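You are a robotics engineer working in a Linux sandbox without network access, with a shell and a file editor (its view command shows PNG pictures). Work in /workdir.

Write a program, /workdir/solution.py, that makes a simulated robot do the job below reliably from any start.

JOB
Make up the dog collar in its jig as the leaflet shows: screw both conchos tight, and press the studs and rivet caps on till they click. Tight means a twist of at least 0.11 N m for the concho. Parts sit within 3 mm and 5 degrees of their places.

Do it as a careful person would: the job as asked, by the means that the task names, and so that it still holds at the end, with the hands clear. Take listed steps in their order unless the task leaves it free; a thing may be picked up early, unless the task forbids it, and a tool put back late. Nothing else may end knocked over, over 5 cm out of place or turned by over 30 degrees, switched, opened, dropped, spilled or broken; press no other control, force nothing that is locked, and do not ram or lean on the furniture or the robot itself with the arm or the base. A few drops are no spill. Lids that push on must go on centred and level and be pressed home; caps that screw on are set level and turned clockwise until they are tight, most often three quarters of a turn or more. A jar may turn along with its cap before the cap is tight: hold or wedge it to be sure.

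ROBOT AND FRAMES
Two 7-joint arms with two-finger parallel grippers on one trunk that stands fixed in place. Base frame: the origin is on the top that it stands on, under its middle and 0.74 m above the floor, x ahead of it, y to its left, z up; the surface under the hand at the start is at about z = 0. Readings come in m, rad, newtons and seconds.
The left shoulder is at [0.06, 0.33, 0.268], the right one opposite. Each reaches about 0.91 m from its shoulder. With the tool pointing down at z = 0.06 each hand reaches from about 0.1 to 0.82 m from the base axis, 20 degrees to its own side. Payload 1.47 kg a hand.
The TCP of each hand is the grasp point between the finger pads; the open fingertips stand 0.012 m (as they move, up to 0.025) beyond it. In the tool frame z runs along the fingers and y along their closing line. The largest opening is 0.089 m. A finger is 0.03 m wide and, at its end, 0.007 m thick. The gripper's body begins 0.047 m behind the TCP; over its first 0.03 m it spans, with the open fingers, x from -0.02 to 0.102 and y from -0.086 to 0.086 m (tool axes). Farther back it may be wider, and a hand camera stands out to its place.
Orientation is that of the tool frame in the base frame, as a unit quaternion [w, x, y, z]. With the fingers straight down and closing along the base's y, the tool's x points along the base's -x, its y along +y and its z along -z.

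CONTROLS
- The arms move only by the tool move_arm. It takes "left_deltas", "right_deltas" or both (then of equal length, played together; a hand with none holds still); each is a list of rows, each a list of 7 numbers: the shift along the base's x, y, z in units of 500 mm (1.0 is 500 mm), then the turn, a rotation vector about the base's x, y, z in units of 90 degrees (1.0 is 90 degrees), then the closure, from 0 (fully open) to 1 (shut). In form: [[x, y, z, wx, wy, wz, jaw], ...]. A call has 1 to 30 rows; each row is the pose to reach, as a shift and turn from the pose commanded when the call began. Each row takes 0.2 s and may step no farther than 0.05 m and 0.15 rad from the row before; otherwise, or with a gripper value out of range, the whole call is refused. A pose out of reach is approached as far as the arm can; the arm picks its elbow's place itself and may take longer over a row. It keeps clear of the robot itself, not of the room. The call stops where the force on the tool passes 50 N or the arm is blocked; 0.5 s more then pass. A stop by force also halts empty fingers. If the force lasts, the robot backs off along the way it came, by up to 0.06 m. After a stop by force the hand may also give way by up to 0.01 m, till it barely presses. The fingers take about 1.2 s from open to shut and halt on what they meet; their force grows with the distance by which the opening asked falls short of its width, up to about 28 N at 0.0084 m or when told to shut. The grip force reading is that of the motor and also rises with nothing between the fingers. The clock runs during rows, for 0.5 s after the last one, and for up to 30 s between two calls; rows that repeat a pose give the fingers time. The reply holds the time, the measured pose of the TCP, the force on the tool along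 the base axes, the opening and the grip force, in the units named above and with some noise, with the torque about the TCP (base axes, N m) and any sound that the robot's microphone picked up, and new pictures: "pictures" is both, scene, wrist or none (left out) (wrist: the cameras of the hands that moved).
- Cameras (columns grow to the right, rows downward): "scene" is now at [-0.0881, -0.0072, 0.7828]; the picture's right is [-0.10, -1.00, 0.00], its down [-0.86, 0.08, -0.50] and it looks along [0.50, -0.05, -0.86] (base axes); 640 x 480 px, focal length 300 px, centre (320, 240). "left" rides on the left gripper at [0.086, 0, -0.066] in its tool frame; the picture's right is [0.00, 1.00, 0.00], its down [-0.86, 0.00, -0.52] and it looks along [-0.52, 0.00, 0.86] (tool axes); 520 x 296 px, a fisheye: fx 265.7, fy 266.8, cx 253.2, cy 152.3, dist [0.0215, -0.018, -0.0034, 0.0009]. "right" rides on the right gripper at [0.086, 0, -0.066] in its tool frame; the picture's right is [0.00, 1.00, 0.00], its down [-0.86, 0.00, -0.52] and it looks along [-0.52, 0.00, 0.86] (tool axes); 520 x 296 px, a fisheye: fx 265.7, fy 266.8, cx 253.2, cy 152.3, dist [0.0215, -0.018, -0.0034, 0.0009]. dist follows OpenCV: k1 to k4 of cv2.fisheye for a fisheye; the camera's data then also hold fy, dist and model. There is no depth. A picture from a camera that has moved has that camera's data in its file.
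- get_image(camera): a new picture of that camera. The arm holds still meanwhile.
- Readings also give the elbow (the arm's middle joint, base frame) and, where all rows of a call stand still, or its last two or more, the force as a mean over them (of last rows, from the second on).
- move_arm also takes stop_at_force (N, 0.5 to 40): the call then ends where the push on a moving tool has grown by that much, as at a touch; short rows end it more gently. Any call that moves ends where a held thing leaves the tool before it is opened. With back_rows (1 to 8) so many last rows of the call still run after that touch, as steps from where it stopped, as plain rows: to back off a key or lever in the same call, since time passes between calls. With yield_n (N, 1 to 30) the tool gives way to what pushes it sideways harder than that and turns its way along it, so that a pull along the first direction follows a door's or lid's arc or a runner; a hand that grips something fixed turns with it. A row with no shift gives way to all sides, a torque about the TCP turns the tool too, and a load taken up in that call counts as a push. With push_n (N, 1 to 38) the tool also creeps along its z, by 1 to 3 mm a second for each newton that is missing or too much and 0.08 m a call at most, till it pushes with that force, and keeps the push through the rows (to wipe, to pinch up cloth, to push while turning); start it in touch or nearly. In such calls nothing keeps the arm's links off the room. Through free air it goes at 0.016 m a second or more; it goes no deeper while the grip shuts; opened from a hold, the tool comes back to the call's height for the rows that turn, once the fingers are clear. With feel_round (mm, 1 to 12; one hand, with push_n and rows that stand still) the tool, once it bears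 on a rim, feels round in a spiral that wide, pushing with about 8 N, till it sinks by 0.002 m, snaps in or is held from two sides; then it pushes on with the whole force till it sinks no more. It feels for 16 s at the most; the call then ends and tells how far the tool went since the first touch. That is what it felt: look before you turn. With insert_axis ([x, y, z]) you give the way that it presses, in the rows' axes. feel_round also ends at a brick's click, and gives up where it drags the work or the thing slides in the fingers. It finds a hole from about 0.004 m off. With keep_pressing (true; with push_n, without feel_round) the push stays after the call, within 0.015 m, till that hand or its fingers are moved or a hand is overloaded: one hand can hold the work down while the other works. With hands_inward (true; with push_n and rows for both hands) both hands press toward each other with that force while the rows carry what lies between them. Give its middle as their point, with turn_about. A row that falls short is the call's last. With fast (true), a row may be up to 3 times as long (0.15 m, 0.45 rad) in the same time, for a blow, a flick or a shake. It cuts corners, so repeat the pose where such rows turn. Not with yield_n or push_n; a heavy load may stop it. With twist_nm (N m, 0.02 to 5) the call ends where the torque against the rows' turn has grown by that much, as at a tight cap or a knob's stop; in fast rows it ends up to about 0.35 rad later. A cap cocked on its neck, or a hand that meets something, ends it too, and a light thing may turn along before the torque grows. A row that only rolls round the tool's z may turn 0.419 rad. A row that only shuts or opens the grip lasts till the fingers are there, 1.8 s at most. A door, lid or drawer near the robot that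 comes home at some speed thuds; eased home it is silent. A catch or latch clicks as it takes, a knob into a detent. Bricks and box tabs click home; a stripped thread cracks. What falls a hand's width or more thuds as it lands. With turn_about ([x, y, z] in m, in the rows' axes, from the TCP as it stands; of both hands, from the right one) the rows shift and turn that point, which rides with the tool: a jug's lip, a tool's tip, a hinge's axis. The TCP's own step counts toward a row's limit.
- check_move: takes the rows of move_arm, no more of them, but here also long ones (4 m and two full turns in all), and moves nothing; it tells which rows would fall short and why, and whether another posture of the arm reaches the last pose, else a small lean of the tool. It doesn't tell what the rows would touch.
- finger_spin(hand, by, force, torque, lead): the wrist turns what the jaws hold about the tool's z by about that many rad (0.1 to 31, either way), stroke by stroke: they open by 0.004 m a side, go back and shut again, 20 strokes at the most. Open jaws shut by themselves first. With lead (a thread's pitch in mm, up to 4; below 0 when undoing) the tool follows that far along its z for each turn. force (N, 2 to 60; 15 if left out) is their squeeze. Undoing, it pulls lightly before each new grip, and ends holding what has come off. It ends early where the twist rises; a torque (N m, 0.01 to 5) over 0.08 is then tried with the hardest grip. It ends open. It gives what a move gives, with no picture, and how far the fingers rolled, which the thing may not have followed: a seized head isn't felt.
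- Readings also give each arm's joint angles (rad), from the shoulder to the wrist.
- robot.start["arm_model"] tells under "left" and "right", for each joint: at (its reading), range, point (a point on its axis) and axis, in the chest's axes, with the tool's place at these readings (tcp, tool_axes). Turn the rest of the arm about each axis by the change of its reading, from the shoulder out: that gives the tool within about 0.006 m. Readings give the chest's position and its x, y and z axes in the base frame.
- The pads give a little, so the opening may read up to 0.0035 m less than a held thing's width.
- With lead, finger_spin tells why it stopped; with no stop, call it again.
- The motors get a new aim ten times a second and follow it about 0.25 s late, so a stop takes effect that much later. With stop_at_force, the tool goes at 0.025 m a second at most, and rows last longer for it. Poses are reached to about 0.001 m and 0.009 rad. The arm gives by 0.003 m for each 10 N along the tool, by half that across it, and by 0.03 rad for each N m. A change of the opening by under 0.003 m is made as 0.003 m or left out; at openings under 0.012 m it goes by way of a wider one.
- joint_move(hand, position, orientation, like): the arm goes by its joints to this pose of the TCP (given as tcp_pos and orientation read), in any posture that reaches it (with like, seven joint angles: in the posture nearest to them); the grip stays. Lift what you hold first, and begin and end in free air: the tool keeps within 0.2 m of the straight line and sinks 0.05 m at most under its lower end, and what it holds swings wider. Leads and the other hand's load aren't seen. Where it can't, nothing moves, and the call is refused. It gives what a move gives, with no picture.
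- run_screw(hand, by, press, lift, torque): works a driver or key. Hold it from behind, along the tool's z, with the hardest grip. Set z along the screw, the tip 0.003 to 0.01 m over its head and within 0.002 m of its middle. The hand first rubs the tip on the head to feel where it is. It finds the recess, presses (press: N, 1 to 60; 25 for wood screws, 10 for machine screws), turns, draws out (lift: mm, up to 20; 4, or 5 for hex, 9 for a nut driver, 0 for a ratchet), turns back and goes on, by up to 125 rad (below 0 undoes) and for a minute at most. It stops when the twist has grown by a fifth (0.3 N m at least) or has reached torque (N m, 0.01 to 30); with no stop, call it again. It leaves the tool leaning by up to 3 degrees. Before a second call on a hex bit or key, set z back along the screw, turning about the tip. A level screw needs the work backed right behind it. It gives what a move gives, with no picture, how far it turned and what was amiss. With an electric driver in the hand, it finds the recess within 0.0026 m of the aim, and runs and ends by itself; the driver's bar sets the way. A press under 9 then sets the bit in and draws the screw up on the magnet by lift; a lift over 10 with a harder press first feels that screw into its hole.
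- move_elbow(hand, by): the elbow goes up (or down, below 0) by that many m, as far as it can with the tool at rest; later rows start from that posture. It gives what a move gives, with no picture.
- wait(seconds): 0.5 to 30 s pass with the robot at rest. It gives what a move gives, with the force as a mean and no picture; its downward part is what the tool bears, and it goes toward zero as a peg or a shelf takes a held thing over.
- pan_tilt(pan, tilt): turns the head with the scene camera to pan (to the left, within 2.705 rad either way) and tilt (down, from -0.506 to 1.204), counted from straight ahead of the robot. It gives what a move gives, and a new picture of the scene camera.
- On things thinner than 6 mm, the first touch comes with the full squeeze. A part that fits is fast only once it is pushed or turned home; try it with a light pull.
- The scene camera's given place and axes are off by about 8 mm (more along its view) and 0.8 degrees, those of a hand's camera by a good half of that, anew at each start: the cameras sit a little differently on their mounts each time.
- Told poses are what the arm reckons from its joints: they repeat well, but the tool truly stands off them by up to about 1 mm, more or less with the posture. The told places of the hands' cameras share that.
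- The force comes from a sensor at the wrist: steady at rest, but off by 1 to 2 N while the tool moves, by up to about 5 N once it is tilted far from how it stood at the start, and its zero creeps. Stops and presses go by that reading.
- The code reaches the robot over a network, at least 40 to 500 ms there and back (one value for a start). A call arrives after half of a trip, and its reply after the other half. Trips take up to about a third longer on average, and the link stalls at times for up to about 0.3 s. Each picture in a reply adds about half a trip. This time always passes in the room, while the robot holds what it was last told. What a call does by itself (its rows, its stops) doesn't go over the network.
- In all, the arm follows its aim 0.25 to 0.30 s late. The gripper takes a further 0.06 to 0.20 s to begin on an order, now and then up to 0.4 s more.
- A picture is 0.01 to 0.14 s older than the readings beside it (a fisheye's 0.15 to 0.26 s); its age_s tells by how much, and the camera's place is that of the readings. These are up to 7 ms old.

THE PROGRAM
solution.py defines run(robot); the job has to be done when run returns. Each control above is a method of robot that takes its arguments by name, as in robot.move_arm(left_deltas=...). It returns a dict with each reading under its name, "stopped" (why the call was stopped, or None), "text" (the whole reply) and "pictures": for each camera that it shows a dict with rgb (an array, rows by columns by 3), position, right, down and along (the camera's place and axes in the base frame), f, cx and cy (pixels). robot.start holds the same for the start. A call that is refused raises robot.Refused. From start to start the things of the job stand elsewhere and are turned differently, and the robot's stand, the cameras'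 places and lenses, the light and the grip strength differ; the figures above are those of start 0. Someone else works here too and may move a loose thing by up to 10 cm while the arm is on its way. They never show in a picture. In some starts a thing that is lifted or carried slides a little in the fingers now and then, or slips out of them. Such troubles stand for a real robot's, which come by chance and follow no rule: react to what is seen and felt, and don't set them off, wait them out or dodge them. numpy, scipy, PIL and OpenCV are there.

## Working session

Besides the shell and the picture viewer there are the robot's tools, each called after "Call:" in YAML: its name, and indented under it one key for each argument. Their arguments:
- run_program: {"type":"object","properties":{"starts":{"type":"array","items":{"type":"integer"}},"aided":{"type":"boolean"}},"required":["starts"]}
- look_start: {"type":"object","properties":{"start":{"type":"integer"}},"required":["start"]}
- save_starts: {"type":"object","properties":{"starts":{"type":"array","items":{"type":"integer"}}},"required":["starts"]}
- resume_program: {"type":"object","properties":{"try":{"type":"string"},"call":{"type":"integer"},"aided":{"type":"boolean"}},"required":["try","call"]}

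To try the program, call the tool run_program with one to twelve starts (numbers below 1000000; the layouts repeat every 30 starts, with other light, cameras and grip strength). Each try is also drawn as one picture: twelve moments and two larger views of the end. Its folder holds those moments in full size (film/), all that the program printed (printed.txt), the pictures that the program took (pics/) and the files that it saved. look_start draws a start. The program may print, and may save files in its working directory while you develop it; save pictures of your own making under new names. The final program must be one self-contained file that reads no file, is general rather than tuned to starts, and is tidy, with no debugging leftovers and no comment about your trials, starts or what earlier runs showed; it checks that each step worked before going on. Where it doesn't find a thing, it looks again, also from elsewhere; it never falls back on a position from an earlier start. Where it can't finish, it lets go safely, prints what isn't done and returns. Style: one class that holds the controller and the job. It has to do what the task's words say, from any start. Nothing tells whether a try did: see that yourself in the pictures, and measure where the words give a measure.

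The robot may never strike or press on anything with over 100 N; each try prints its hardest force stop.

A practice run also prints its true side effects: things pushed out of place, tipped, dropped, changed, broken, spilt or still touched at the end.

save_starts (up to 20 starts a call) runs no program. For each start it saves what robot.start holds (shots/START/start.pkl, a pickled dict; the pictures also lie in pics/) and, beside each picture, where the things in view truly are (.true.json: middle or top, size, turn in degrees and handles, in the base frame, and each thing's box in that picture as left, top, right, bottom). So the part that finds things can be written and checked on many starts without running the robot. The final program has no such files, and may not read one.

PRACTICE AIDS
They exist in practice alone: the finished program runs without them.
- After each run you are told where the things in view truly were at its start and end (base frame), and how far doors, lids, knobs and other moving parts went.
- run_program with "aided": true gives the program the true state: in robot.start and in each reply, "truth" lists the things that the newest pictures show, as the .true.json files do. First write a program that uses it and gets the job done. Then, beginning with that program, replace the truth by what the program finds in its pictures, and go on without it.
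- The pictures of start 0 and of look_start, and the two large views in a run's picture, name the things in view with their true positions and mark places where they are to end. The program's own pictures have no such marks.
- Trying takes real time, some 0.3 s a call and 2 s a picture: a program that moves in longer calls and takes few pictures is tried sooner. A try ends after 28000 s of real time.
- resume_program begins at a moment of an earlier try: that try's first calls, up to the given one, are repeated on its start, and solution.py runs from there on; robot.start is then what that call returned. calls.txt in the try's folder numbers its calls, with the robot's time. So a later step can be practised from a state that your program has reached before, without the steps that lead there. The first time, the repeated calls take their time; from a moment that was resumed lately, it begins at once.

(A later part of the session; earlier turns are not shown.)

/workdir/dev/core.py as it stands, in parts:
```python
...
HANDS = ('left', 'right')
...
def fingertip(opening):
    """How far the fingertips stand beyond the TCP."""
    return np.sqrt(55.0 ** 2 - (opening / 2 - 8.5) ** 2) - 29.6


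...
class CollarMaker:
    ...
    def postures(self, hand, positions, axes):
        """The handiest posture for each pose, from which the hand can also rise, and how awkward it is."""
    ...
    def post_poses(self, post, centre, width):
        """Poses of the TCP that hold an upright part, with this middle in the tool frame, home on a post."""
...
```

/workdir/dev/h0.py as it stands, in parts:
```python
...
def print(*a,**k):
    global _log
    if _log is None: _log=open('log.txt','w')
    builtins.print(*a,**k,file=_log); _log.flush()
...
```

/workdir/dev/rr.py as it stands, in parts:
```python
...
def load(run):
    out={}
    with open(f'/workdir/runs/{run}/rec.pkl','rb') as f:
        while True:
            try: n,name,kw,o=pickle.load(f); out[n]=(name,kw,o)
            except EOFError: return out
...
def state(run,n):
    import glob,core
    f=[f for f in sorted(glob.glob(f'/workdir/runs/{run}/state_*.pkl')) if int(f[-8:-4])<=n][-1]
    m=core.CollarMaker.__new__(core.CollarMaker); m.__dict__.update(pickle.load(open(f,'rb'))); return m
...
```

```bash
cd /workdir; sed -n 720,1035p dev/core_b.py
```

```text
    def post_poses(self, post, centre, width):
        """Poses of the TCP that hold an upright part, with this middle in the tool frame, home on a post."""
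        headings = self.board[3] + np.arange(24) * np.pi / 12
        axes = tool_axes(headings)
        middle = placed(at_height(post.place, post.seat - PROFILES[post.kind][0][0] + 1), self.board)
        positions = middle - axes @ centre
        gap = hand_gap(positions, axes, width + 8, self.obstacles())
        return positions, axes, np.where(gap > 1.5, np.maximum(4.5 - gap, 0) + 2 * np.abs(np.cos(headings)), np.inf)

    def plan_part(self, part, post):
        """The best grip on a turned part: one that takes it to the post, or else one that sets it upright."""
        tilt, yaw = np.degrees(np.arccos(part.axis[2])), np.arctan2(part.axis[1], part.axis[0])
        upright = tilt < 14
        axis = UP if upright else part.axis
        headings = np.arange(0, 360, 15) if upright or tilt > 172 else [0, 180, 15, -15, 165, 195, 30, -30, 90, -90]
        leans = [0, -12, 12] if upright else [-20, -15, -10, -5, 0, 5, 10, 20, 30]
        heading, lean, offset, depth, margin = lattice(
            yaw + np.radians(headings), np.radians(leans), [-12, -9, -4, 0, 4, 9, 12], [3, 4.5, 6, 9], [9, 5]).T
        axes = tool_axes(heading, lean)
        closing = axes[:, :, 1]
        skew = np.abs(closing @ axis)
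        by_ends = skew > 0.7
        (bottom, _), (_, radius), (shoulder, _) = np.array(PROFILES[part.kind])[:3, :2]
        near, far = extent(part.kind, axis, closing), extent(part.kind, axis, -closing)
        width = np.where(by_ends, near + far, 2 * radius)
        band = np.where(by_ends, 0, (bottom + shoulder) / 2)
        point = part.centre + np.outer(band, axis) + closing * (by_ends * (near - far) / 2)[:, None]
        floor = part.centre[2] - extent(part.kind, axis, -UP)
        depth = np.minimum(depth, (point[:, 2] - floor - 1 - 15 * np.abs(np.sin(lean)) - offset * np.sin(lean))
                           / np.cos(lean))
        pad = np.c_[offset, 0 * offset, fingertip(width) - depth]
        positions = point - (axes @ pad[..., None])[..., 0]
        held = np.where(by_ends[:, None], axis @ axes, unit(axis @ axes * [1, 0, 1]))
        centres = pad - held * band[:, None]
        line = pad[:, None] + held[:, None] * np.linspace(-0.5, 0.5, 7)[:, None] * (shoulder - bottom)
        inset = np.minimum(15 - np.abs(line[..., 0]), fingertip(width)[:, None] - line[..., 2])
        hold = np.clip(inset / 4, 0, 1).mean(1)
        shift = band * (closing @ axis)
        opening = np.where(by_ends, width, 2 * np.maximum(near - shift, far + shift)) + margin
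        prisms = self.obstacles(part)
        gap = np.minimum(hand_gap(positions, axes, opening, prisms), hand_gap(positions, axes, width, prisms))
        cost = (8 * (1 - hold) + 3 * np.maximum(4.5 - gap, 0) + 0.4 * (9 - margin) + 2 * np.abs(lean)
                + np.where(by_ends, 6 + 12 * abs(axis[2]), 14 * skew) + 0.05 * np.abs(offset))
        cost[(gap < 1.2) | (hold < 0.25)] = np.inf
        staged = 8 + landing(part.kind, centres[:, None], held[:, None], width[:, None], LEANS)[1].min(1)
        targets, target_axes, hindrance = self.post_poses(post, [0, 0, fingertip(2 * radius) + bottom + 1], 2 * radius)
        delivery = {hand: np.min(hindrance + 2 * self.postures(hand, targets, target_axes)[1]) for hand in HANDS}
        staged += min(*delivery.values(), 20)
        direct = {hand: upright & (lean == 0) & (np.abs(offset) < 10) & (delivery[hand] < staged) for hand in HANDS}
        costs = {hand: cost + np.where(direct[hand], delivery[hand], staged) for hand in HANDS}
        hand, best, posture = self.choose(positions, axes, costs)
        grip = SimpleNamespace(thing=part, width=width[best], margin=margin[best], opening=opening[best],
                               centre=centres[best], axis=held[best], load=centres[[best]], direct=direct[hand][best],
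                               offset=positions[best] - part.centre, axes=axes[best])
        return hand, posture, grip

    def take_part(self, part, post):
        hand, posture, grip = self.plan_part(part, post)
        self.travel(hand, part.centre + grip.offset + 45 * UP, grip.axes, posture)
        view = self.photograph(opening=FULL_OPENING)
        pose = np.r_[part.centre, part.axis]
        pose = climb(lambda poses: part_match(part.kind, [view], poses, 0.5)[0] - 2 * apart(poses, pose) ** 2,
                     pose, [0.7, 0.7, 0, 0, 0, 0], 6, 50)
        if part_match(part.kind, [view], pose[None], 0.5)[1][0] < 0.25:
            raise RuntimeError(f'the {part.kind} has been moved')
        position = pose[:3] + grip.offset
        self.move(position + 35 * UP, opening=grip.opening, hold=5)
        self.close_on(position, grip.axes, grip.width)
        grip.centre = grip.centre + (position - self.pose()[0]) @ grip.axes * [1, 0, 1]
        self.grip = grip
        self.move(position + 40 * UP, speed=80)

    def nudge(self, part):
        """Draw a part that defies the fingers into the open, with a shut fingertip on its top."""
        prisms = self.obstacles(part)
        surface = skin(part, 0, 1)
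        top = surface[surface[:, 2] > surface[:, 2].max() - 0.3].mean(0)
        heading, bearing, x, y = lattice(*[np.arange(16) * np.pi / 8] * 2, [-10, 0, 10], [-3, 0, 3]).T
        axes, ways = tool_axes(heading), tilted(np.pi / 2, bearing)
        starts = top + (axes @ np.c_[x, y, 0 * x - fingertip(0)][..., None])[..., 0]
        gap = np.min([hand_gap(starts + length * ways - 0.7 * UP, axes, 0, prisms) for length in (0, 12, 24)], 0)
        higher = prisms[prisms[:, 6] > surface[:, 2].min() + 2]
        room = sum(np.minimum(clearance((at_height(top, 0) + length * ways)[:, None], 0, higher), 25)
                   for length in (5, 15, 25))
        cost = (0.3 * (75 - room) + 4 * np.abs(ways @ part.axis) + 0.2 * np.sum((starts - top) * ways, 1)
                + np.maximum(4 - gap, 0) + 0.02 * apart(top + 30 * ways, self.board))
        hand, best, posture = self.choose(starts, axes, dict.fromkeys(HANDS, np.where(gap > 1.2, cost, np.inf)))
        self.travel(hand, starts[best] + 35 * UP, axes[best], posture)
        self.move(starts[best] + 25 * UP, opening=0, hold=7)
        self.move(starts[best] + 7 * UP, hold=1)
        self.steer(starts[best] - 3 * UP, speed=8, stop_at_force=3)
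        self.move(self.aim[0] - self.give() @ (2.5 * UP), hold=1)
        self.move(self.aim[0] + 24 * ways[best], speed=10, hold=2, stop_at_force=8)
        self.move(self.aim[0] + 40 * UP, speed=50)
        part.centre = part.centre + 10 * ways[best]

    def set_down(self):
        """Put the held turned part on a free spot of the board, as nearly upright as it gets."""
        grip, prisms = self.grip, self.obstacles()
        spots = placed(lattice(np.arange(-25, 96, 12), np.arange(-200, 201, 16), [BOARD_TOP]), self.board)
        room = clearance(spots[:, None], 0, prisms[prisms[:, 6] > spots[0, 2] + 2])
        roomy = np.argsort(0.01 * apart(spots, self.aim[0]) - np.minimum(room, 32) + 0.02 * np.abs(spots[:, 1]))[:40]
        heights, badness = landing(grip.thing.kind, grip.centre, grip.axis, grip.width, LEANS)
        spot, lean, heading = lattice(roomy, np.argsort(badness)[:6], np.arange(24) * np.pi / 12).T
        spot, lean = spot.astype(int), lean.astype(int)
        axes = tool_axes(heading, LEANS[lean])
        positions = (spots[spot] - axes @ grip.centre) * [1, 1, 0] + np.outer(spots[spot, 2] + heights[lean], UP)
        gap = hand_gap(positions, axes, grip.width + 12, prisms[np.abs(prisms[:, 6] - spots[0, 2]) > 1])
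        cost = (badness[lean] + 0.25 * np.maximum(32 - room[spot], 0) + 0.5 * np.maximum(10 - gap, 0)
                + 0.003 * apart(positions, self.aim[0]))
        cost[(gap < 4) | (room[spot] < 16)] = np.inf
        hand, best, posture = self.choose(positions, axes, {self.hand: cost})
        self.travel(hand, positions[best] + 35 * UP, axes[best], posture)
        self.move(positions[best] + 7 * UP, hold=1)
        error = np.clip(self.aim[0] - self.pose()[0], -1, 1)
        self.move(positions[best] + error, speed=10, hold=1, stop_at_force=8)
        grip.margin = 12
        self.let_go()
        self.move(positions[best] + 45 * UP, speed=80)

    def put_on(self, post):
        """Carry the held upright part to its post and slip it on."""
        grip, kind = self.grip, post.kind
        positions, axes, cost = self.post_poses(post, grip.centre, grip.width)
        hand, best, posture = self.choose(positions, axes, {self.hand: cost})
        axes, half = axes[best], -PROFILES[kind][0][0]
        hover = positions[best] + 26 * UP
        self.travel(hand, hover, axes, posture)
        for _ in range(2):
            view = self.photograph(hover)
            self.register([view])
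            tip = placed(post.place, self.board)
            grip.centre = at_height(grip.centre, self.gauge(tip + half * UP - axes @ grip.centre) - tip[2] - half)

            def poses(changes):
                return np.c_[view.tcp + (grip.centre + changes * [1, 0, 0]) @ view.tool.T,
                             -tilted(changes[:, 1], 0) @ view.tool.T]

            change = climb(lambda changes: part_match(kind, [view], poses(changes), 0.5)[0]
                           - 2 * changes[:, 0] ** 2 - 100 * changes[:, 1] ** 2, np.zeros(3), [1, 0.05, 0], 6, 50)
            grip.centre = grip.centre + change * [1, 0, 0]
            touch = tip + half * UP - axes @ grip.centre
            depth = tip[2] - post.seat - 0.5
            if self.feel_onto(touch - depth * UP, axes, touch[2] + 2, touch[2] - 1.5):
                post.axis = self.pose()[0] + axes @ grip.centre
                post.covered = True
                self.parts = [part for part in self.parts if part is not grip.thing]
                self.let_go()
                return
        raise RuntimeError(f'the {kind} does not go onto its post')

    def gauge(self, expected):
        """The TCP's height at which the held part, which may have slid, meets the post's tip beside its bore."""
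        aside = expected + 4.7 * self.aim[1][:, 1]
        self.move(aside + 9 * UP)
        if self.steer(aside - 2 * UP, speed=8, stop_at_force=3):
            raise RuntimeError('the post is not to be felt')
        height = self.pose()[0][2]
        self.move(at_height(self.aim[0], height + 2.5), hold=1)
        return height

    def press(self, post):
        """Press a stud or cap down with a shut fingertip until it clicks.

        The arm yields sideways under an upright load and would tilt the part, so each step allows for that.
        """
        def tip():
            position, axes = self.pose()
            return position + fingertip(0) * axes[:, 2]

        top = at_height(post.axis, post.seat - 2 * PROFILES[post.kind][0][0] + fingertip(0))
        self.move(top + 16 * UP)
        top += 3.5 * self.aim[1][:, 1]
        self.move(top + 9 * UP, opening=0, hold=6)
        idle = self.force()
        post.covered = not self.steer(top - 3 * UP, speed=10, stop_at_force=4)
        touch = tip()
        for push in (5, 9, 13, 17, 21, 25, 29, 33, 37, 39, 0) * post.covered:
            if not (self.clicked and push):
                excess = self.force() - idle - push * UP
                self.move(self.aim[0] + self.give() @ excess + at_height(touch - tip(), 0), speed=15, hold=2)
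        self.move(at_height(self.aim[0], top[2] + 30))
        return self.clicked

    def screw(self, post):
        """Turn a concho down until it takes the twist asked for."""
        middle = at_height(post.axis, post.seat + 4.5 + fingertip(25))
        tight = False
        for _ in range(5):
            self.move(middle + 3 * UP, opening=34, hold=3)
            self.steer(middle, speed=20, hold=1, stop_at_force=7)
            self.move(opening=0)
            post.covered = abs(self.width() - 25) < 3
            if post.covered:
                self.command('finger_spin', hand=self.hand, by=14, force=20, torque=TIGHT, lead=0.5)
                self.take_over(self.hand)
                tight = 'torque asked for' in self.state['text']
            if tight or not post.covered:
                break
        self.move(opening=max(self.width(), 34), hold=4)
        self.move(self.aim[0] + 40 * UP)
        return tight

    def return_to(self, post):
        """Bring the open fingers back over a part that stands on its post."""
        self.register(self.look_at(placed(post.place, self.board), 2))
        post.axis = placed(post.place, self.board)
        positions, axes, cost = self.post_poses(post, [0, 0, fingertip(25)], 25)
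        hand, best, posture = self.choose(positions + 30 * UP, axes, dict.fromkeys(HANDS, cost))
        self.travel(hand, positions[best] + 30 * UP, axes[best], posture)
        self.move(opening=34, hold=4)

    def failures(self, part):
        """How often the taking of a part has failed where this one lies."""
        return sum(apart(part.centre, place) < 10 for place in self.troubles)

    def next_part(self, kind):
        """The part of a kind that promises the least trouble.

        If none is known, the bench is searched anew, and then faint likenesses are followed up too.
        """
        views = []
        for across, least in ((None, None), (30, 0.17), (130, 0.11)):
            if across:
                views += [view for hand in HANDS for view in self.sweep(hand, across)]
                self.take_stock(views, placed([50, 0, 0], self.board), (280, 480), least)
            parts = [part for part in self.parts if part.kind == kind]
            if parts:
                return min(parts, key=lambda part: 250 * self.failures(part) + 200 * (part.axis[2] < 0.9)
                           + 3000 * max(0.3 - part.quality, 0) + apart(part.centre, self.aim[0]))
        raise RuntimeError(f'no {kind} is to be seen')

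    def fasten(self, post):
        """One go at a post's stud, cap or concho; tells whether it is fast."""
        if post.covered:
            self.return_to(post)
        else:
            part = self.next_part(post.kind)
            self.troubles.append(part.centre)
            part = self.examine(part)
            if self.failures(part) % 3 == 0 < self.failures(part):
                self.nudge(part)
                return False
            self.take_part(part, post)
            self.troubles.pop()
            if not self.grip.direct:
                self.set_down()
                return False
            self.put_on(post)
        post.done = self.screw(post) if post.kind == 'concho' else self.press(post)
        if not post.covered:
            self.take_stock(self.look_at(post.axis, 3, height=110), post.axis, (90, 90))
        if not post.done:
            raise RuntimeError(f'the {post.name} is not fast')
        return True

    # The job

    def attempt(self, step, *things):
        """One go at a step; tells whether it reported success."""
        try:
            return step(*things)
        except self.faults as setback:
            print(f'Setback: {setback}.')
            self.setbacks += 1
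            return False

    def recover(self):
        """Put down whatever is held, on a free spot or else where it is, and lift the hand clear."""
        for _ in range(3):
            if self.grip:
                self.rise(80)
                self.attempt(self.set_down if hasattr(self.grip.thing, 'kind') else self.rest_flat)
        if self.grip:
            self.move(at_height(self.aim[0], 20), speed=25, stop_at_force=5)
            self.let_go()
        if self.hand:
            self.rise(85)

    def persist(self, step, *things, goes=10):
        """Repeat a step until it reports success."""
        self.setbacks = 0
        for _ in range(goes):
            if self.state['time'] > TIME_ALLOWED:
                break
            if self.attempt(step, *things):
                return True
            self.attempt(self.recover)
        return False

    def work(self):
        """The steps in the leaflet's order; a step whose footing is missing is left out."""
        if not (self.persist(self.survey, goes=3) and self.persist(self.lay, self.strap)):
            return
        for post in sorted(self.posts, key=lambda post: post.letter):
            under = [flat for flat in self.flats[1:] if post.letter != 'D' and apart(flat.seat, post.place) < 30]
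            if all(flat.done or self.persist(self.lay, flat) for flat in under):
                self.persist(self.fasten, post, goes=20)

    def run(self):
        self.work()
        if self.hand:
            self.attempt(self.rise, 100)
            self.attempt(self.park)
        missing = [thing.name for thing in self.flats + self.posts if not thing.done]
        print('Not done: ' + ', '.join(missing) + '.' if missing else 'The collar is made up.')


def run(robot):
    CollarMaker(robot).run()
```

```bash
cd /workdir/dev; cat wrap.py; cat rr.py; cat t_route.py; ls ../runs/030_start204 | head -50; grep -n "direct" ../runs/030_start204/log.txt | head -30
```

```text
"""dev only: runs core with a recorder, a log and saved states"""
import sys,os,pickle,time,traceback,shutil,json
import numpy as np, core
from core import *
np.set_printoptions(precision=1,suppress=True,linewidth=220)
KIND={'rivet cap':'cap','concho':'concho','cone stud':'stud'}
LOG=[None]; BAD=[0]
def log(*a): print(*a,file=LOG[0],flush=True)
class Rec:
    def __init__(s,r,n=0):
        s._r=r; s.start=r.start; s.Refused=r.Refused; s.f=open('rec.pkl','wb'); s.n=n; s.truth=r.start.get('truth') or []; s.last=r.start; s.forces=[]
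        s.dump('start',{},r.start)
    def dump(s,name,kw,o):
        o=dict(o)
        if 'pictures' in o: o['pictures']={c:{k:v for k,v in p.items() if k!='rgb'} for c,p in o['pictures'].items()}
        pickle.dump((s.n,name,kw,o),s.f); s.f.flush()
    def __getattr__(s,name):
        fn=getattr(s._r,name)
        def call(**kw):
            s.n+=1
            try: o=fn(**kw)
            except s.Refused as e:
                s.dump(name,kw,{'refused':str(e)}); log('   REFUSED',s.n,name,e); raise
            if name=='check_move': s.n-=1; return o
            if o.get('truth') and o.get('pictures'): s.truth=o['truth']
            s.last=o; s.dump(name,kw,o); s.forces.append(o[('left' if 'left_deltas' in kw else 'right')+'_wrist_force'])
            odd=[l for l in o['text'].split('\n') if not l.startswith(('time','left_','right_','left joints','right joints','chest','head','truth','picture'))]
            if odd and ((o['stopped'] and 'as much as' not in o['text']) or ('heard' in o['text'] and 'heard: snap' not in o['text']) or 'reach' in o['text'] or name=='finger_spin'):
                h=kw.get('hand') or ('left' if 'left_deltas' in kw else 'right')
                log('   .',s.n,name,np.array(o[h+'_tcp_pos'])*1000,o[h+'_wrist_force'],' | '.join(odd)[:230])
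            return o
        return call
def show(x):
    if hasattr(x,'axis') and hasattr(x,'centre') and hasattr(x,'kind'):
        return f'<{x.kind} {x.centre} tilt {np.degrees(np.arccos(np.clip(x.axis[2],-1,1))):.0f} az {np.degrees(np.arctan2(x.axis[1],x.axis[0])):.0f} q {getattr(x,"quality",0):.2f} d {getattr(x,"doubt",0):.2f}>'
    return getattr(x,'name','')
def pose6(p): return f'{p[:3]} {np.degrees(p[3:])}'
class Dev(CollarMaker):
    resumed=False
    def truth_of(s,thing):
        T=s.robot.truth
        if hasattr(thing,'kind'): c=thing.centre; T=[t for t in T if t['name'] in KIND]
        else: c=thing.pose[:3]; T=[t for t in T if thing.name in t['name']]
        if not T: return ''
        t=min(T,key=lambda t:apart(np.array(t['centre'])*1000,c))
        return f"TRUE {KIND.get(t['name'],'')} {np.array(t['centre'])*1000} tilt {t['tilt']} yaw {t['yaw']} err {c-np.array(t['centre'])*1000}"
    def persist(s,step,*things,goes=10):
        if s.resumed and (not things or things[0].done): return True
        if things and CFG.get('only') and things[0].name not in CFG['only']: return True
        def st(*a):
            with open(f'state_{s.robot.n:04d}.pkl','wb') as f: pickle.dump({k:v for k,v in s.__dict__.items() if k not in('robot','state','faults')},f)
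            log(f'== {s.robot.n} t={s.state["time"]:.0f} cpu={time.process_time():.0f}',step.__name__,*map(show,a))
            if s.state['time']>CFG.get('time',2600) or BAD[0]>CFG.get('bad',10): log('!! DEV ABORT'); print('DEV ABORT'); raise SystemExit
            try: return step(*a)
            except s.faults as e:
                BAD[0]+='another grip' not in str(e)
                if 'no hand' in str(e) and CFG.get('drop'):
                    s.stuck=getattr(s,'stuck',0)+1
                    if s.stuck%2==0: log('!! DEV SKIP'); return True
                log('!! SETBACK',s.robot.n,*[f.name for f in traceback.extract_tb(e.__traceback__)][1:],e); raise
        r=super().persist(st,*things,goes=goes+CFG.get('drop',0))
        if not r: log('!! GAVE UP',*map(show,things))
        if things and things[0].name==CFG.get('until'): raise SystemExit
        return r
    def survey(s):
        r=super().survey(); log(' board',pose6(s.board),'leaflet',pose6(s.leaflet),'mounts',*[np.r_[m[:3],np.degrees(m[3:])] for m in s.mounts.values()])
        for p in s.parts+s.spools: log('  ',show(p))
        return r
    def examine(s,part):
        p=super().examine(part); log(' examined',s.robot.n,show(p),s.truth_of(p)); return p
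    def find_flat(s,f):
        try: return super().find_flat(f)
        finally: log(' found',s.robot.n,f.name,pose6(f.pose),s.truth_of(f))
    def register(s,v):
        b=s.board.copy(); super().register(v); log(' register',s.robot.n,pose6(s.board),'change',pose6(s.board-b))
    def take_flat(s,f):
        super().take_flat(f); g=s.grip; log(' holds',f.name,g.centre,f'w {g.width:.0f} sink',g.sink,'lean',g.lean,'margin',g.margin,'direct',g.direct,np.round(g.frame[:,2],2).tolist())
    def seat_flat(s,f):
        k=s.__dict__.setdefault('drops',{}); key=f.name+str(f.seat[1]); k[key]=k.get(key,0)+1
        g=s.grip
        if k[key]<=CFG.get('drop',0) and (f is not s.strap or k[key]<=CFG.get('strap',0)):
            rnd=np.random.default_rng([k[key],len(k),int(s.board[0]*100)]); p,a=s.aim; share=max(rnd.uniform(-0.2,1),0)
            seat=s.on_board(f.seat)+g.turn*np.eye(6)[3]; A=frame(seat)@g.frame.T; P=at_height(seat[:3]-A@g.centre,p[2])+frame(s.board)@[45*(f is s.strap),0,0]
            mid=p+share*(P-p); mid[2]=max(mid[2],(45+f.thickness*UP-A@g.centre)[2]); A=rotation(share*Rotation.from_matrix(A@a.T).as_rotvec())@a
            s.move(mid,A); s.grip=None; s.move(mid+np.r_[rnd.normal(0,9,2),0],rotation(rnd.normal(0,0.05,3)*[f is not s.strap,1,0])@A,opening=g.width+14,hold=1); s.grip=g; s.let_go(); BAD[0]-=1
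            raise RuntimeError('DEV DROP')
        super().seat_flat(f)
    def close_on(s,p,a,w,**k):
        try: super().close_on(p,a,w,**k)
        finally: log(' closed',s.robot.n,s.hand,'aim',p,'at',s.pose()[0],'x',np.round(a[:,0],2).tolist(),f'width {s.width():.1f} for {w:.1f}')
    def feel_onto(s,p,a,above,entered):
        n=s.robot.n; r=super().feel_onto(p,a,above,entered); log(' felt',s.robot.n,r,'calls',s.robot.n-n,'aim',p,'at',s.pose()[0],f'entered<{entered:.1f}','grip',s.grip and s.grip.centre); return r
    def gauge(s,e):
        h=super().gauge(e); log(' gauged',s.robot.n,f'{h-e[2]:.1f}'); return h
    def nudge(s,p):
        log(' NUDGE',s.robot.n,show(p)); super().nudge(p); log(' nudged',s.robot.n,s.pose()[0],show(p))
    def let_go(s):
        g=s.grip; p,a=s.pose(); super().let_go(); log(' let go',s.robot.n,'at',p,f'lean {np.degrees(np.arcsin(a[2,0])):.0f}',show(g.thing),'F',s.state[s.hand+'_wrist_force'])
    def take_part(s,part,post):
        super().take_part(part,post); g=s.grip; log(' holds',g.centre,np.round(g.axis,2).tolist(),'direct',g.direct,f'margin {g.margin}')
    def press(s,post):
        c=s.clicked; s.robot.forces=[]; r=super().press(post); log(' pressed',s.robot.n,r,'covered',post.covered,'early'*c,*[np.array(f) for f in s.robot.forces if f[2]>3]); return r
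CFG=json.load(open('/workdir/dev/cfg.json'))
def spy(name):
    f=getattr(core,name)
    def g(*a,**k):
        r=f(*a,**k); 
        if name=='fit_fallen': log(f'    fallen q {r[1]:.2f}',pose6(r[0]),'from',pose6(a[2]))
        if name=='fit_drawings' and sys._getframe(1).f_code.co_name not in('<genexpr>','fit_fallen'): log('    fit',*[m.tone for m in a[0]],len(a[1]),f'q {r[1]:.2f}','moved',pose6(r[0]-a[2]))
        if name=='fit_mount': log(f'    mount q {r[2]:.2f}',pose6(r[1]))
        return r
    setattr(core,name,g)
def run(robot):
    LOG[0]=open('log.txt','w'); shutil.copy('/workdir/dev/core.py','core_used.txt'); spy('fit_drawings'); spy('fit_mount'); spy('fit_fallen')
    if CFG.get('state'):
        m=Dev.__new__(Dev); m.__dict__.update(pickle.load(open(CFG['state'],'rb'))); m.__dict__.setdefault('barred',[]); m.robot=Rec(robot,int(CFG['state'][-8:-4])); m.state=robot.start; m.resumed=True; m.faults=(RuntimeError,robot.Refused)
    else: m=Dev(Rec(robot))
    try: exec(open(CFG['exp']).read(),dict(globals(),m=m)) if CFG.get('exp') else m.run()
    except SystemExit: pass
    except Exception: log(traceback.format_exc()); print(traceback.format_exc()[-600:])
    log('END',m.robot.n,m.state['time'],time.process_time())
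"""dev: read records"""
import pickle,sys,numpy as np,cv2
np.set_printoptions(precision=1,suppress=True,linewidth=200)
def load(run):
    out={}
    with open(f'/workdir/runs/{run}/rec.pkl','rb') as f:
        while True:
            try: n,name,kw,o=pickle.load(f); out[n]=(name,kw,o)
            except EOFError: return out
def hand_of(kw): return kw.get('hand') or ('left' if 'left_deltas' in kw else 'right')
def line(n,name,kw,o):
    h=hand_of(kw)
    if 'refused' in o: return f'{n} {name} REFUSED'
    rows=kw.get(h+'_deltas'); opt={k:v for k,v in kw.items() if k not in(h+'_deltas','hand','position','orientation','like')}
    d=f'{len(rows)}r{np.array(rows[-1][:3])*500}' if rows else ''
    odd=[l[:70] for l in o['text'].split('\n') if not l.startswith(('time','left','right','chest','head','truth','picture'))]
    return f"{n} {o['time']:.1f} {h[0]} {name[:5]} {d} {opt or ''} p{np.array(o[h+'_tcp_pos'])*1000} F{np.array(o[h+'_wrist_force'])} w{o[h+'_width']*1000:.1f} g{o[h+'_gripper_force']} {' | '.join(odd)}".replace('  ',' ').replace('[ ','[')
if __name__=='__main__':
    R=load(sys.argv[1])
    for r in sys.argv[2:]:
        a,b=map(int,r.split('-'))
        for n in range(a,b+1):
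            if n in R: print(line(n,*R[n]))
        print()
def with_pics(run):
    import glob,os
    R=load(run); fs=sorted(glob.glob(f'/workdir/runs/{run}/pics/*.png'),key=lambda f:int(os.path.basename(f).split('_')[0]))
    fs=[f for f in fs if not os.path.basename(f).startswith('000_')]
    ns=[(n,c) for n in sorted(R)[1:] for c in R[n][2].get('pictures',{})]
    fs=fs[len(fs)-len(ns):]
    for (n,c),f in zip(ns,fs):
        assert c in os.path.basename(f); R[n][2]['pictures'][c]['file']=f
    return R
def state(run,n):
    import glob,core
    f=[f for f in sorted(glob.glob(f'/workdir/runs/{run}/state_*.pkl')) if int(f[-8:-4])<=n][-1]
    m=core.CollarMaker.__new__(core.CollarMaker); m.__dict__.update(pickle.load(open(f,'rb'))); return m
def view(R,n,m):
    import core
    o=R[n][2]; (h,p),=o['pictures'].items(); p=dict(p,rgb=cv2.imread(p['file'])[...,::-1])
    v=core.make_view(p) if h=='scene' else core.hand_view(p,np.array(o[h+'_tcp_pos'])*1000,o[h+'_width']*1000,m.mounts[h])
    v.n=n; v.hand=h; v.truth=o.get('truth'); return v
from rr import *
from core import *
import time
np.set_printoptions(precision=2,suppress=True,linewidth=200)
run='029_start127'; R=load(run); m=state(run,413); m.state=R[413][2]; m.barred=[]; m.take_over('right'); f=m.flats[4]; m.grip=SimpleNamespace(thing=f,centre=np.array([-10.7,0,21.6])); m.grip.load=m.grip.centre+(f.look.rim[:,0]-3*UP)@tool_axes(0,0.25)
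m.robot=SimpleNamespace(Refused=KeyError)
m.swing=lambda leg: print('    leg',leg[-1],m.kinematics('right',leg[-1:])[0][0])
for P,hd in (([210,-189,62],180),([210,-189,62],225),([210,-189,62],135),([210,-189,62],270),([330,-189,62],0),([330,-100,75],90),([330,-100,75],180),([330,-200,75],270)):
    A=tool_axes(np.radians(hd),0.25); q=m.postures('right',[P],A[None])[0][0]; t=time.time()
    try: m.travel('right',np.array(P,float),A,q); print(P,hd,'ok',round(time.time()-t,1))
    except RuntimeError as e: print(P,hd,e,round(time.time()-t,1))
hand='right'; prisms=m.obstacles()
def gaps(P):
    tcp,tool,_,_=m.kinematics(hand,P)
    return np.c_[tcp,hand_gap(tcp,tool,36.,prisms),m.forearm_gap(hand,P,prisms),clearance(tcp[:,None]+m.grip.load@tool.swapaxes(1,2),3.0,prisms)]
A=tool_axes(np.radians(90),0.25); q=m.postures('right',[[330,-100,75]],A[None])[0][0]
S=m.stations(hand,q); print(np.c_[S,gaps(S)])
for s in S:
    G=gaps(np.linspace(S[2],s,40)); print(G[:,3:].min(0),G[G[:,3:].min(1).argmin(),:3])
calls.txt
core_used.txt
film
film.png
log.txt
pics
printed.txt
rec.pkl
solution.py
state_0000.pkl
state_0048.pkl
state_0070.pkl
state_0089.pkl
state_0101.pkl
state_0120.pkl
state_0139.pkl
state_0158.pkl
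state_0177.pkl
state_0196.pkl
state_0215.pkl
state_0234.pkl
state_0253.pkl
state_0272.pkl
state_0291.pkl
state_0310.pkl
state_0329.pkl
state_0348.pkl
state_0367.pkl
state_0386.pkl
state_0405.pkl
state_0424.pkl
state_0443.pkl
state_0462.pkl
state_0491.pkl
state_0510.pkl
state_0541.pkl
state_0563.pkl
state_0597.pkl
state_0620.pkl
state_0640.pkl
state_0672.pkl
state_0693.pkl
state_0710.pkl
state_0730.pkl
state_0751.pkl
state_0772.pkl
state_0802.pkl
state_0821.pkl
state_0851.pkl
state_0870.pkl
22: holds strap [-0.2  0.  19.2] w 33 sink 2.5 lean 0.0 margin 9.0 direct True [0.0, 0.0, -1.0]
34: holds plate [ 0.  0. 14.] w 73 sink 2.5 lean 0.0 margin 9.0 direct True [0.0, 0.0, -1.0]
48: holds [-0.   0.  20.5] [0.0, 0.0, -1.0] direct False margin 9.0
53: holds [-0.2  0.  20.4] [0.0, 0.0, -1.0] direct False margin 9.0
58: holds [-0.2  0.  20.4] [0.0, 0.0, -1.0] direct False margin 9.0
63: holds [-0.4  0.  20.4] [0.0, 0.0, -1.0] direct False margin 9.0
68: holds [-0.2  0.  20.1] [0.0, 0.0, -1.0] direct False margin 9.0
73: holds [ 0.3  0.  20.6] [0.0, 0.0, -1.0] direct False margin 9.0
78: holds [-0.1  0.  20.4] [0.0, 0.0, -1.0] direct False margin 9.0
83: holds [-0.3  0.  20. ] [0.0, 0.0, -1.0] direct False margin 9.0
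88: holds [ 0.2  0.  20.7] [0.0, 0.0, -1.0] direct False margin 9.0
93: holds [-0.2  0.  20.8] [0.0, 0.0, -1.0] direct False margin 9.0
98: holds [ 0.3  0.  20.7] [0.0, 0.0, -1.0] direct False margin 9.0
103: holds [ 0.1  0.  20.7] [0.0, 0.0, -1.0] direct False margin 9.0
108: holds [ 0.   0.  20.2] [0.0, 0.0, -1.0] direct False margin 9.0
113: holds [ 0.3  0.  20.2] [0.0, 0.0, -1.0] direct False margin 9.0
118: holds [ 0.4  0.  20.6] [0.0, 0.0, -1.0] direct False margin 9.0
123: holds [-0.1  0.  20.6] [0.0, 0.0, -1.0] direct False margin 9.0
128: holds [-0.3  0.  20.6] [0.0, 0.0, -1.0] direct False margin 9.0
133: holds [ 0.   0.  20.6] [0.0, 0.0, -1.0] direct False margin 9.0
138: holds [ 0.4  0.  20.7] [0.0, 0.0, -1.0] direct False margin 9.0
144: holds [-0.2  0.  20.1] [0.0, 0.0, -1.0] direct True margin 9.0
154: holds rosette [-0.1 -0.  19.5] w 36 sink 2.5 lean 0.0 margin 9.0 direct True [0.0, 0.0, -1.0]
166: holds [ 0.2  0.  19.4] [0.0, 0.0, -1.0] direct True margin 9.0
177: holds rosette [-0.2  0.  19.4] w 36 sink 2.5 lean 0.0 margin 9.0 direct True [0.0, 0.0, -1.0]
189: holds [ 0.5  0.  19.5] [0.0, 0.0, -1.0] direct True margin 9.0
200: holds tab [13.7 -0.  18.7] w 22 sink 2.5 lean 0.0 margin 9.0 direct True [0.0, 0.0, -1.0]
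212: holds [-6.2  0.  20.9] [1.0, -0.0, 0.0] direct False margin 9.0
217: holds [-0.4  0.  17.4] [0.0, 0.0, -1.0] direct True margin 9.0
227: holds [-6.2  0.  21.7] [1.0, 0.0, -0.09] direct False margin 9.0
```

```bash
cd /workdir/dev; sed -n 1,60p ../runs/030_start204/log.txt | cut -c1-200
cat > t_204.py <<'E'
from rr import *
from core import *
np.set_printoptions(precision=2,suppress=True,linewidth=200)
run='030_start204'; R=load(run); m=state(run,120); m.state=R[120][2]; m.robot=SimpleNamespace(Refused=KeyError)
print(m.board,m.barred,m.hand)
for p in m.parts: print(p.kind,p.centre,p.axis,round(p.quality,2))
for post in m.posts[4:6]:
    t,a,h=m.post_poses(post,[0,0,fingertip(12.6)-5],12.6)
    print(post.name,h)
    for hand in HANDS: print(hand,2*m.postures(hand,t,a)[1])
E
./py t_204.py
```

```text
== 0 t=0 cpu=0 survey
    mount q 1.20 [330.   -4.6   0. ] [0.1 0.  0. ]
    mount q 1.20 [329.9  -5.1   0. ] [0. 0. 0.]
    fit bright 7 q 1.17 moved [ 4.1 -6.1  0. ] [-0.7  0.   0. ]
 board [329.9  -5.1   0. ] [0. 0. 0.] leaflet [536.4 -78.2   0. ] [ -1.2   0.  -59. ] mounts [-1.2  0.1 -6.  -0.   0.3 -0.4] [-2.3 -7.5  5.7 -0.2  0.1 -0.2]
   <stud [374.3 300.6  19. ] tilt 89 az 36 q 0.39 d 0.44>
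   <stud [ 433.7 -305.9   18.9] tilt 90 az -44 q 0.44 d 0.28>
   <stud [498.6 177.9   7.4] tilt 86 az -116 q 0.39 d 0.44>
   <stud [476.3 133.1   6.8] tilt 90 az 114 q 0.34 d 0.43>
   <stud [ 321.4 -332.2   18.8] tilt 90 az -146 q 0.28 d 0.57>
   <cap [372.   11.3  18. ] tilt 0 az -49 q 0.57 d 0.67>
   <cap [483.3 -76.1   6. ] tilt 0 az 65 q 0.60 d 0.75>
   <stud [ 290.3 -325.1   18.8] tilt 90 az 13 q 0.34 d 0.09>
   <concho [ 318.1 -270.2   19.3] tilt 1 az 119 q 0.62 d 0.47>
   <concho [483.7  51.3   7.4] tilt 2 az -157 q 0.73 d 0.56>
   <spool [ 229.5 -430.3   22.1] tilt 0 az 11 q 1.29 d 0.00>
   <spool [ 299.6 -430.3   22.2] tilt 1 az 34 q 1.18 d 0.00>
   <spool [ 369.9 -430.3   22.2] tilt 1 az 157 q 0.94 d 0.00>
== 48 t=110 cpu=98 lay strap
    fit bright 1 q 1.37 moved [-0.2  0.5  0. ] [0. 0. 0.]
 closed 54 right aim [412.7  -4.6  44.3] at [413.2  -4.8  44.7] x [0.0, -1.0, 0.0] width 32.8 for 33.0
 holds strap [-0.2  0.  19.2] w 33 sink 2.5 lean 0.0 margin 9.0 direct True [0.0, 0.0, -1.0]
    fit bright 1 q 1.29 moved [-0.3 -0.9 -0.1] [ 0.  -0.6  0. ]
    fit bright red 1 q 0.86 moved [-0.5  1.6 -0.1] [0.4 0.  0. ]
 register 58 [329.4  -3.5  -0. ] [0.4 0.  0. ] change [-0.5  1.6 -0. ] [0.4 0.  0. ]
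 felt 64 True calls 5 aim [259.6   8.5  42.8] at [259.8   7.5  43.4] entered<44.3 grip [ 0.7  0.3 19.3]
 let go 65 at [259.8   7.5  43.4] lean -0 strap F [0.2, 0.1, 0.7]
    fit bright 2 q 1.24 moved [-0.1  0.2 -2.4] [ 0.  0. -1.]
    fit bright red 2 q 0.95 moved [ 0.4 -1.4 -0.2] [-0.3  0.   0. ]
 register 70 [329.8  -4.9  -0. ] [0.1 0.  0. ] change [ 0.4 -1.4  0. ] [-0.3  0.   0. ]
== 70 t=179 cpu=102 lay plate
    fit yellow 1 q 0.73 moved [ 1.  -0.7  0. ] [0.6 0.  0. ]
 closed 76 right aim [338.9  69.2  36.4] at [338.9  70.   37. ] x [1.0, 0.01, 0.0] width 71.9 for 72.6
 holds plate [ 0.  0. 14.] w 73 sink 2.5 lean 0.0 margin 9.0 direct True [0.0, 0.0, -1.0]
    fit yellow 1 q 0.38 moved [ 0.4 -0.2  0. ] [0. 0. 0.]
    fit bright 1 q 0.99 moved [-0.  -0.2 -0.2] [0.1 0.  0. ]
 register 80 [329.7  -5.   -0. ] [0.1 0.  0. ] change [-0.  -0.2  0. ] [0.1 0.  0. ]
 felt 83 True calls 2 aim [259.7   6.8  39.5] at [259.9   6.5  39.5] entered<41.0 grip [ 0.  0. 14.]
 let go 84 at [259.9   6.5  39.5] lean 0 plate F [0.3, -0.1, 0.7]
    fit yellow 2 q 0.74 moved [-0.8 -0.1 -1.8] [ 0.2 -0.  -3.1]
    fit bright 2 q 1.18 moved [-0.  0. -0.] [-0.1  0.   0. ]
 register 89 [329.7  -5.   -0. ] [0.1 0.  0. ] change [-0.  0.  0.] [-0.1  0.   0. ]
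== 89 t=209 cpu=104 fasten cap on post 5
!! SETBACK 101 fasten examine examine the cap is not where it was expected
== 101 t=230 cpu=114 fasten cap on post 5
 examined 107 <cap [316.9 -63.1  18. ] tilt 0 az -3 q 0.62 d 0.69> TRUE cap [317. -63.  18.] tilt 0 yaw 122.0 err [-0.1 -0.1  0. ]
 closed 113 right aim [316.9 -63.   38.4] at [316.9 -62.8  38.5] x [0.98, 0.2, 0.0] width 12.8 for 12.6
 holds [-0.   0.  20.5] [0.0, 0.0, -1.0] direct False margin 9.0
 let go 118 at [341.1 -44.5  38.9] lean 0 <cap [341.1 -44.5  20. ] tilt 0 az -83 q 0.62 d 0.69> F [-0.1, -0.3, 0.8]
== 120 t=272 cpu=118 fasten cap on post 5
 examined 126 <cap [341.1 -44.6  18. ] tilt 0 az 113 q 0.59 d 0.61> TRUE cap [341. -44.  18.] tilt 0 yaw 125.0 err [ 0.1 -0.6  0. ]
 closed 132 right aim [341.1 -44.3  38.4] at [341.8 -44.6  38.4] x [-0.11, -0.99, 0.0] width 12.8 for 12.6
 holds [-0.2  0.  20.4] [0.0, 0.0, -1.0] direct False margin 9.0
 let go 137 at [328.6 -45.1  38.5] lean -0 <cap [328.6 -44.9  20. ] tilt 0 az -52 q 0.59 d 0.61> F [-0.3, -0.3, 0.8]
== 139 t=306 cpu=122 fasten cap on post 5
 examined 145 <cap [328.5 -45.2  18. ] tilt 0 az -91 q 0.68 d 0.62> TRUE cap [328. -45.  18.] tilt 0 yaw 116.0 err [ 0.5 -0.2  0. ]
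 closed 151 right aim [328.5 -45.4  38.4] at [328.5 -45.2  38.4] x [0.72, 0.69, 0.0] width 12.8 for 12.6
 holds [-0.2  0.  20.4] [0.0, 0.0, -1.0] direct False margin 9.0
 let go 156 at [329.  -45.2  38.6] lean -0 <cap [328.8 -45.3  20. ] tilt 0 az 15 q 0.68 d 0.62> F [-0.3, 0.0, 0.8]
== 158 t=339 cpu=125 fasten cap on post 5
[329.7   -5.04  -0.     0.     0.     0.  ] [] right
stud [374.26 300.63  18.96] [0.81 0.59 0.02] 0.39
stud [ 433.67 -305.87   18.87] [ 0.72 -0.69  0.01] 0.44
stud [498.61 177.9    7.38] [-0.43 -0.9   0.07] 0.39
stud [ 321.43 -332.23   18.83] [-0.83 -0.56  0.  ] 0.28
stud [ 290.33 -325.12   18.8 ] [0.97 0.23 0.  ] 0.34
concho [ 318.14 -270.19   19.27] [-0.01  0.02  1.  ] 0.62
cap [255.32 -14.75  18.36] [-0.62  0.26 -0.74] 0.36
cap [256.01  35.53  18.56] [-0.65  0.6  -0.47] 0.39
cap [270.71  29.7   27.64] [0.99 0.12 0.02] 0.31
cap [483.65 -76.19   6.  ] [0. 0. 1.] 0.53
concho [471.83 126.82  12.24] [0.47 0.15 0.87] 0.24
concho [483.9   50.89   7.3 ] [-0.02  0.01  1.  ] 0.78
cap [341.08 -44.46  20.  ] [ 0. -0.  1.] 0.62
cap on post 5 [inf inf inf inf inf inf inf inf inf inf inf inf inf inf inf inf inf inf inf inf inf inf inf inf]
left [0.   0.   0.   0.   0.   0.   0.   0.93  inf 1.94 0.   0.   0.   0.   0.   0.   0.   0.   0.   0.   0.   0.   0.   0.  ]
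right [0.   0.   0.   0.   0.   0.   0.   0.   0.   0.   0.   0.   0.   0.   0.   1.31 4.94 1.57 0.   0.   0.   0.   0.   0.  ]
cap on post 6 [ inf  inf  inf  inf  inf  inf  inf  inf  inf 4.08 2.86 3.97  inf  inf  inf  inf  inf  inf  inf  inf  inf 4.08 2.86 3.97]
left [0.   0.   0.   0.   0.   0.   0.   1.46 5.52 1.41 0.   0.   0.   0.   0.   0.   0.   0.   0.   0.   0.   0.   0.   0.  ]
right [0.   0.   0.   0.   0.   0.   0.   0.   0.   0.   0.   0.   0.   0.   0.   1.81 6.95 1.07 0.   0.   0.   0.   0.   0.  ]
```

```bash
cd /workdir/dev; L=../runs/030_start183/log.txt; sed -n 1,20p $L | cut -c1-200; n=$(grep -n "no hand" $L | head -1 | cut -d: -f1); sed -n "$((n-3)),\$p" $L | cut -c1-230 | head -90
```

```text
== 0 t=0 cpu=0 survey
    mount q 1.26 [279.8 -55.    0. ] [0. 0. 0.]
    mount q 1.25 [279.3 -55.1   0. ] [0. 0. 0.]
    fit bright 7 q 1.27 moved [-4.2 -6.7  0. ] [-0.3  0.   0. ]
 board [279.3 -55.1   0. ] [0. 0. 0.] leaflet [ 473.7 -112.5    0. ] [ -0.2   0.  -59. ] mounts [-3.3 -5.5 -2.1 -0.4  0.2 -0.6] [ 1.  -1.9 -5.2  0.2  0.3 -0.2]
   <stud [ 318.5 -298.4   18.8] tilt 90 az -122 q 0.32 d 0.48>
   <stud [407.8 154.2   8.3] tilt 80 az -76 q 0.42 d 0.52>
   <stud [ 223.9 -450.1    6.8] tilt 90 az 158 q 0.24 d 0.52>
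   <stud [425.9 270.6   6.8] tilt 90 az 131 q 0.27 d 0.00>
   <cap [461.1 203.2   6. ] tilt 0 az 134 q 0.47 d 0.61>
   <concho [ 394.8 -404.7    7.6] tilt 3 az -161 q 0.63 d 0.40>
   <cap [413.   86.3   6. ] tilt 0 az 83 q 0.56 d 0.63>
   <concho [438.6 -82.    7.1] tilt 0 az -127 q 0.75 d 0.40>
   <stud [ 273.5 -254.1   23.2] tilt 46 az 2 q 0.32 d 0.77>
   <stud [304.2  97.5  18.8] tilt 90 az 35 q 0.53 d 0.45>
   <spool [ 179.9 -480.    22.2] tilt 1 az 0 q 1.28 d 0.00>
   <spool [ 249.6 -480.    22.2] tilt 1 az 33 q 1.24 d 0.00>
   <spool [ 319.7 -480.    22.1] tilt 0 az 148 q 1.04 d 0.00>
== 48 t=116 cpu=111 lay strap
    fit bright 1 q 1.46 moved [-0.1  0.   0. ] [-0.1  0.   0. ]
 pressed 555 True covered True  [-0.2 -0.3  4.3] [-0.9  0.7  8.4] [-0.3  0.7 12.6] [-1.1  1.  17.8] [-0.4 -0.2 20.4] [-0.5  0.9 23.8] [-0.2 -1.1 25.8]
== 555 t=1350 cpu=195 fasten stud on post 9
 examined 564 <stud [ 224.2 -449.8    7. ] tilt 89 az 155 q 0.44 d 0.34> TRUE stud [ 224. -450.    7.] tilt 90 yaw -114.0 err [ 0.2  0.2 -0. ]
!! SETBACK 564 fasten take_part take_part plan_part choose no hand can get there
== 565 t=1378 cpu=198 fasten stud on post 9
 examined 571 <stud [ 224.  -449.7    6.9] tilt 90 az 155 q 0.45 d 0.21> TRUE stud [ 224. -450.    7.] tilt 90 yaw -114.0 err [-0.   0.3 -0.1]
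!! SETBACK 571 fasten take_part take_part plan_part choose no hand can get there
== 572 t=1399 cpu=201 fasten stud on post 9
 examined 578 <stud [ 224.1 -449.8    7. ] tilt 89 az 153 q 0.44 d 0.32> TRUE stud [ 224. -450.    7.] tilt 90 yaw -114.0 err [0.1 0.2 0. ]
 NUDGE 578 <stud [ 224.1 -449.8    7. ] tilt 89 az 153 q 0.44 d 0.32>
   . 583 move_arm [ 227.3 -462.3   72.6] [-0.3, 1.5, 12.0] stops so far: 1, the hardest at 70 N | stopped in row 1 (right hand): the force on the tool passed its limit at 70 N (the readings are from after the stop); the commanded 
 nudged 587 [ 227.2 -457.7  111.9] <stud [ 227.9 -440.5    7. ] tilt 89 az 153 q 0.44 d 0.32>
== 587 t=1437 cpu=206 fasten stud on post 9
 examined 597 <stud [ 223.  -438.7    5.5] tilt 118 az 105 q 0.25 d 0.19> TRUE stud [ 223. -439.    6.] tilt 119 yaw -149.0 err [ 0.   0.3 -0.5]
 closed 606 left aim [ 228.2 -430.1   29.4] at [ 230.6 -436.9   60.1] x [0.26, 0.93, -0.26] width 25.5 for 13.6
!! SETBACK 606 fasten take_part take_part close_on close_on the fingers met something on their way down
== 607 t=1500 cpu=219 fasten stud on post 9
Traceback (most recent call last):
  File "/workdir/dev/wrap.py", line 118, in run
    try: exec(open(CFG['exp']).read(),dict(globals(),m=m)) if CFG.get('exp') else m.run()
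                                                                                  ~~~~~^^
  File "/workdir/dev/core.py", line 1655, in run
    self.work()
    ~~~~~~~~~^^
  File "/workdir/dev/core.py", line 1652, in work
    self.persist(self.fasten, post, goes=20)
    ~~~~~~~~~~~~^^^^^^^^^^^^^^^^^^^^^^^^^^^^
  File "/workdir/dev/wrap.py", line 61, in persist
    r=super().persist(st,*things,goes=goes+CFG.get('drop',0))
  File "/workdir/dev/core.py", line 1640, in persist
    if self.attempt(step, *things):
       ~~~~~~~~~~~~^^^^^^^^^^^^^^^
  File "/workdir/dev/core.py", line 1616, in attempt
    return step(*things)
  File "/workdir/dev/wrap.py", line 54, in st
    try: return step(*a)
                ~~~~^^^^
  File "/workdir/dev/core.py", line 1594, in fasten
    part = self.examine(part)
  File "/workdir/dev/wrap.py", line 70, in examine
    p=super().examine(part); log(' examined',s.robot.n,show(p),s.truth_of(p)); return p
  File "/workdir/dev/core.py", line 1126, in examine
    self.take_stock(self.look_at(place, 3, height=150), place, (140, 140))
    ~~~~~~~~~~~~~~~^^^^^^^^^^^^^^^^^^^^^^^^^^^^^^^^^^^^^^^^^^^^^^^^^^^^^^^
  File "/workdir/dev/core.py", line 1105, in take_stock
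    self.try_part(kind, self.showing(views, point, prisms, 36), point, least)
    ~~~~~~~~~~~~~^^^^^^^^^^^^^^^^^^^^^^^^^^^^^^^^^^^^^^^^^^^^^^^^^^^^^^^^^^^^
  File "/workdir/dev/core.py", line 1110, in try_part
    part = fit_part(kind, views, point, 4, floors)
  File "/workdir/dev/core.py", line 587, in fit_part
    scores, found = scan(lambda poses: score(poses, 1.0, 10), starts), []
                    ~~~~^^^^^^^^^^^^^^^^^^^^^^^^^^^^^^^^^^^^^^^^^^^^^
  File "/workdir/dev/core.py", line 463, in scan
    return np.concatenate([score(batch) for batch in np.array_split(candidates, 1 + len(candidates) // 1000)])
                           ~~~~~^^^^^^^
  File "/workdir/dev/core.py", line 587, in <lambda>
    scores, found = scan(lambda poses: score(poses, 1.0, 10), starts), []
                                       ~~~~~^^^^^^^^^^^^^^^^
  File "/workdir/dev/core.py", line 582, in score
    afloat = np.abs((poses[:, 2] - extent(kind, axis, -UP))[:, None] - floors).min(1)
ValueError: zero-size array to reduction operation minimum which has no identity

END 623 1539.1 220.510285811
```

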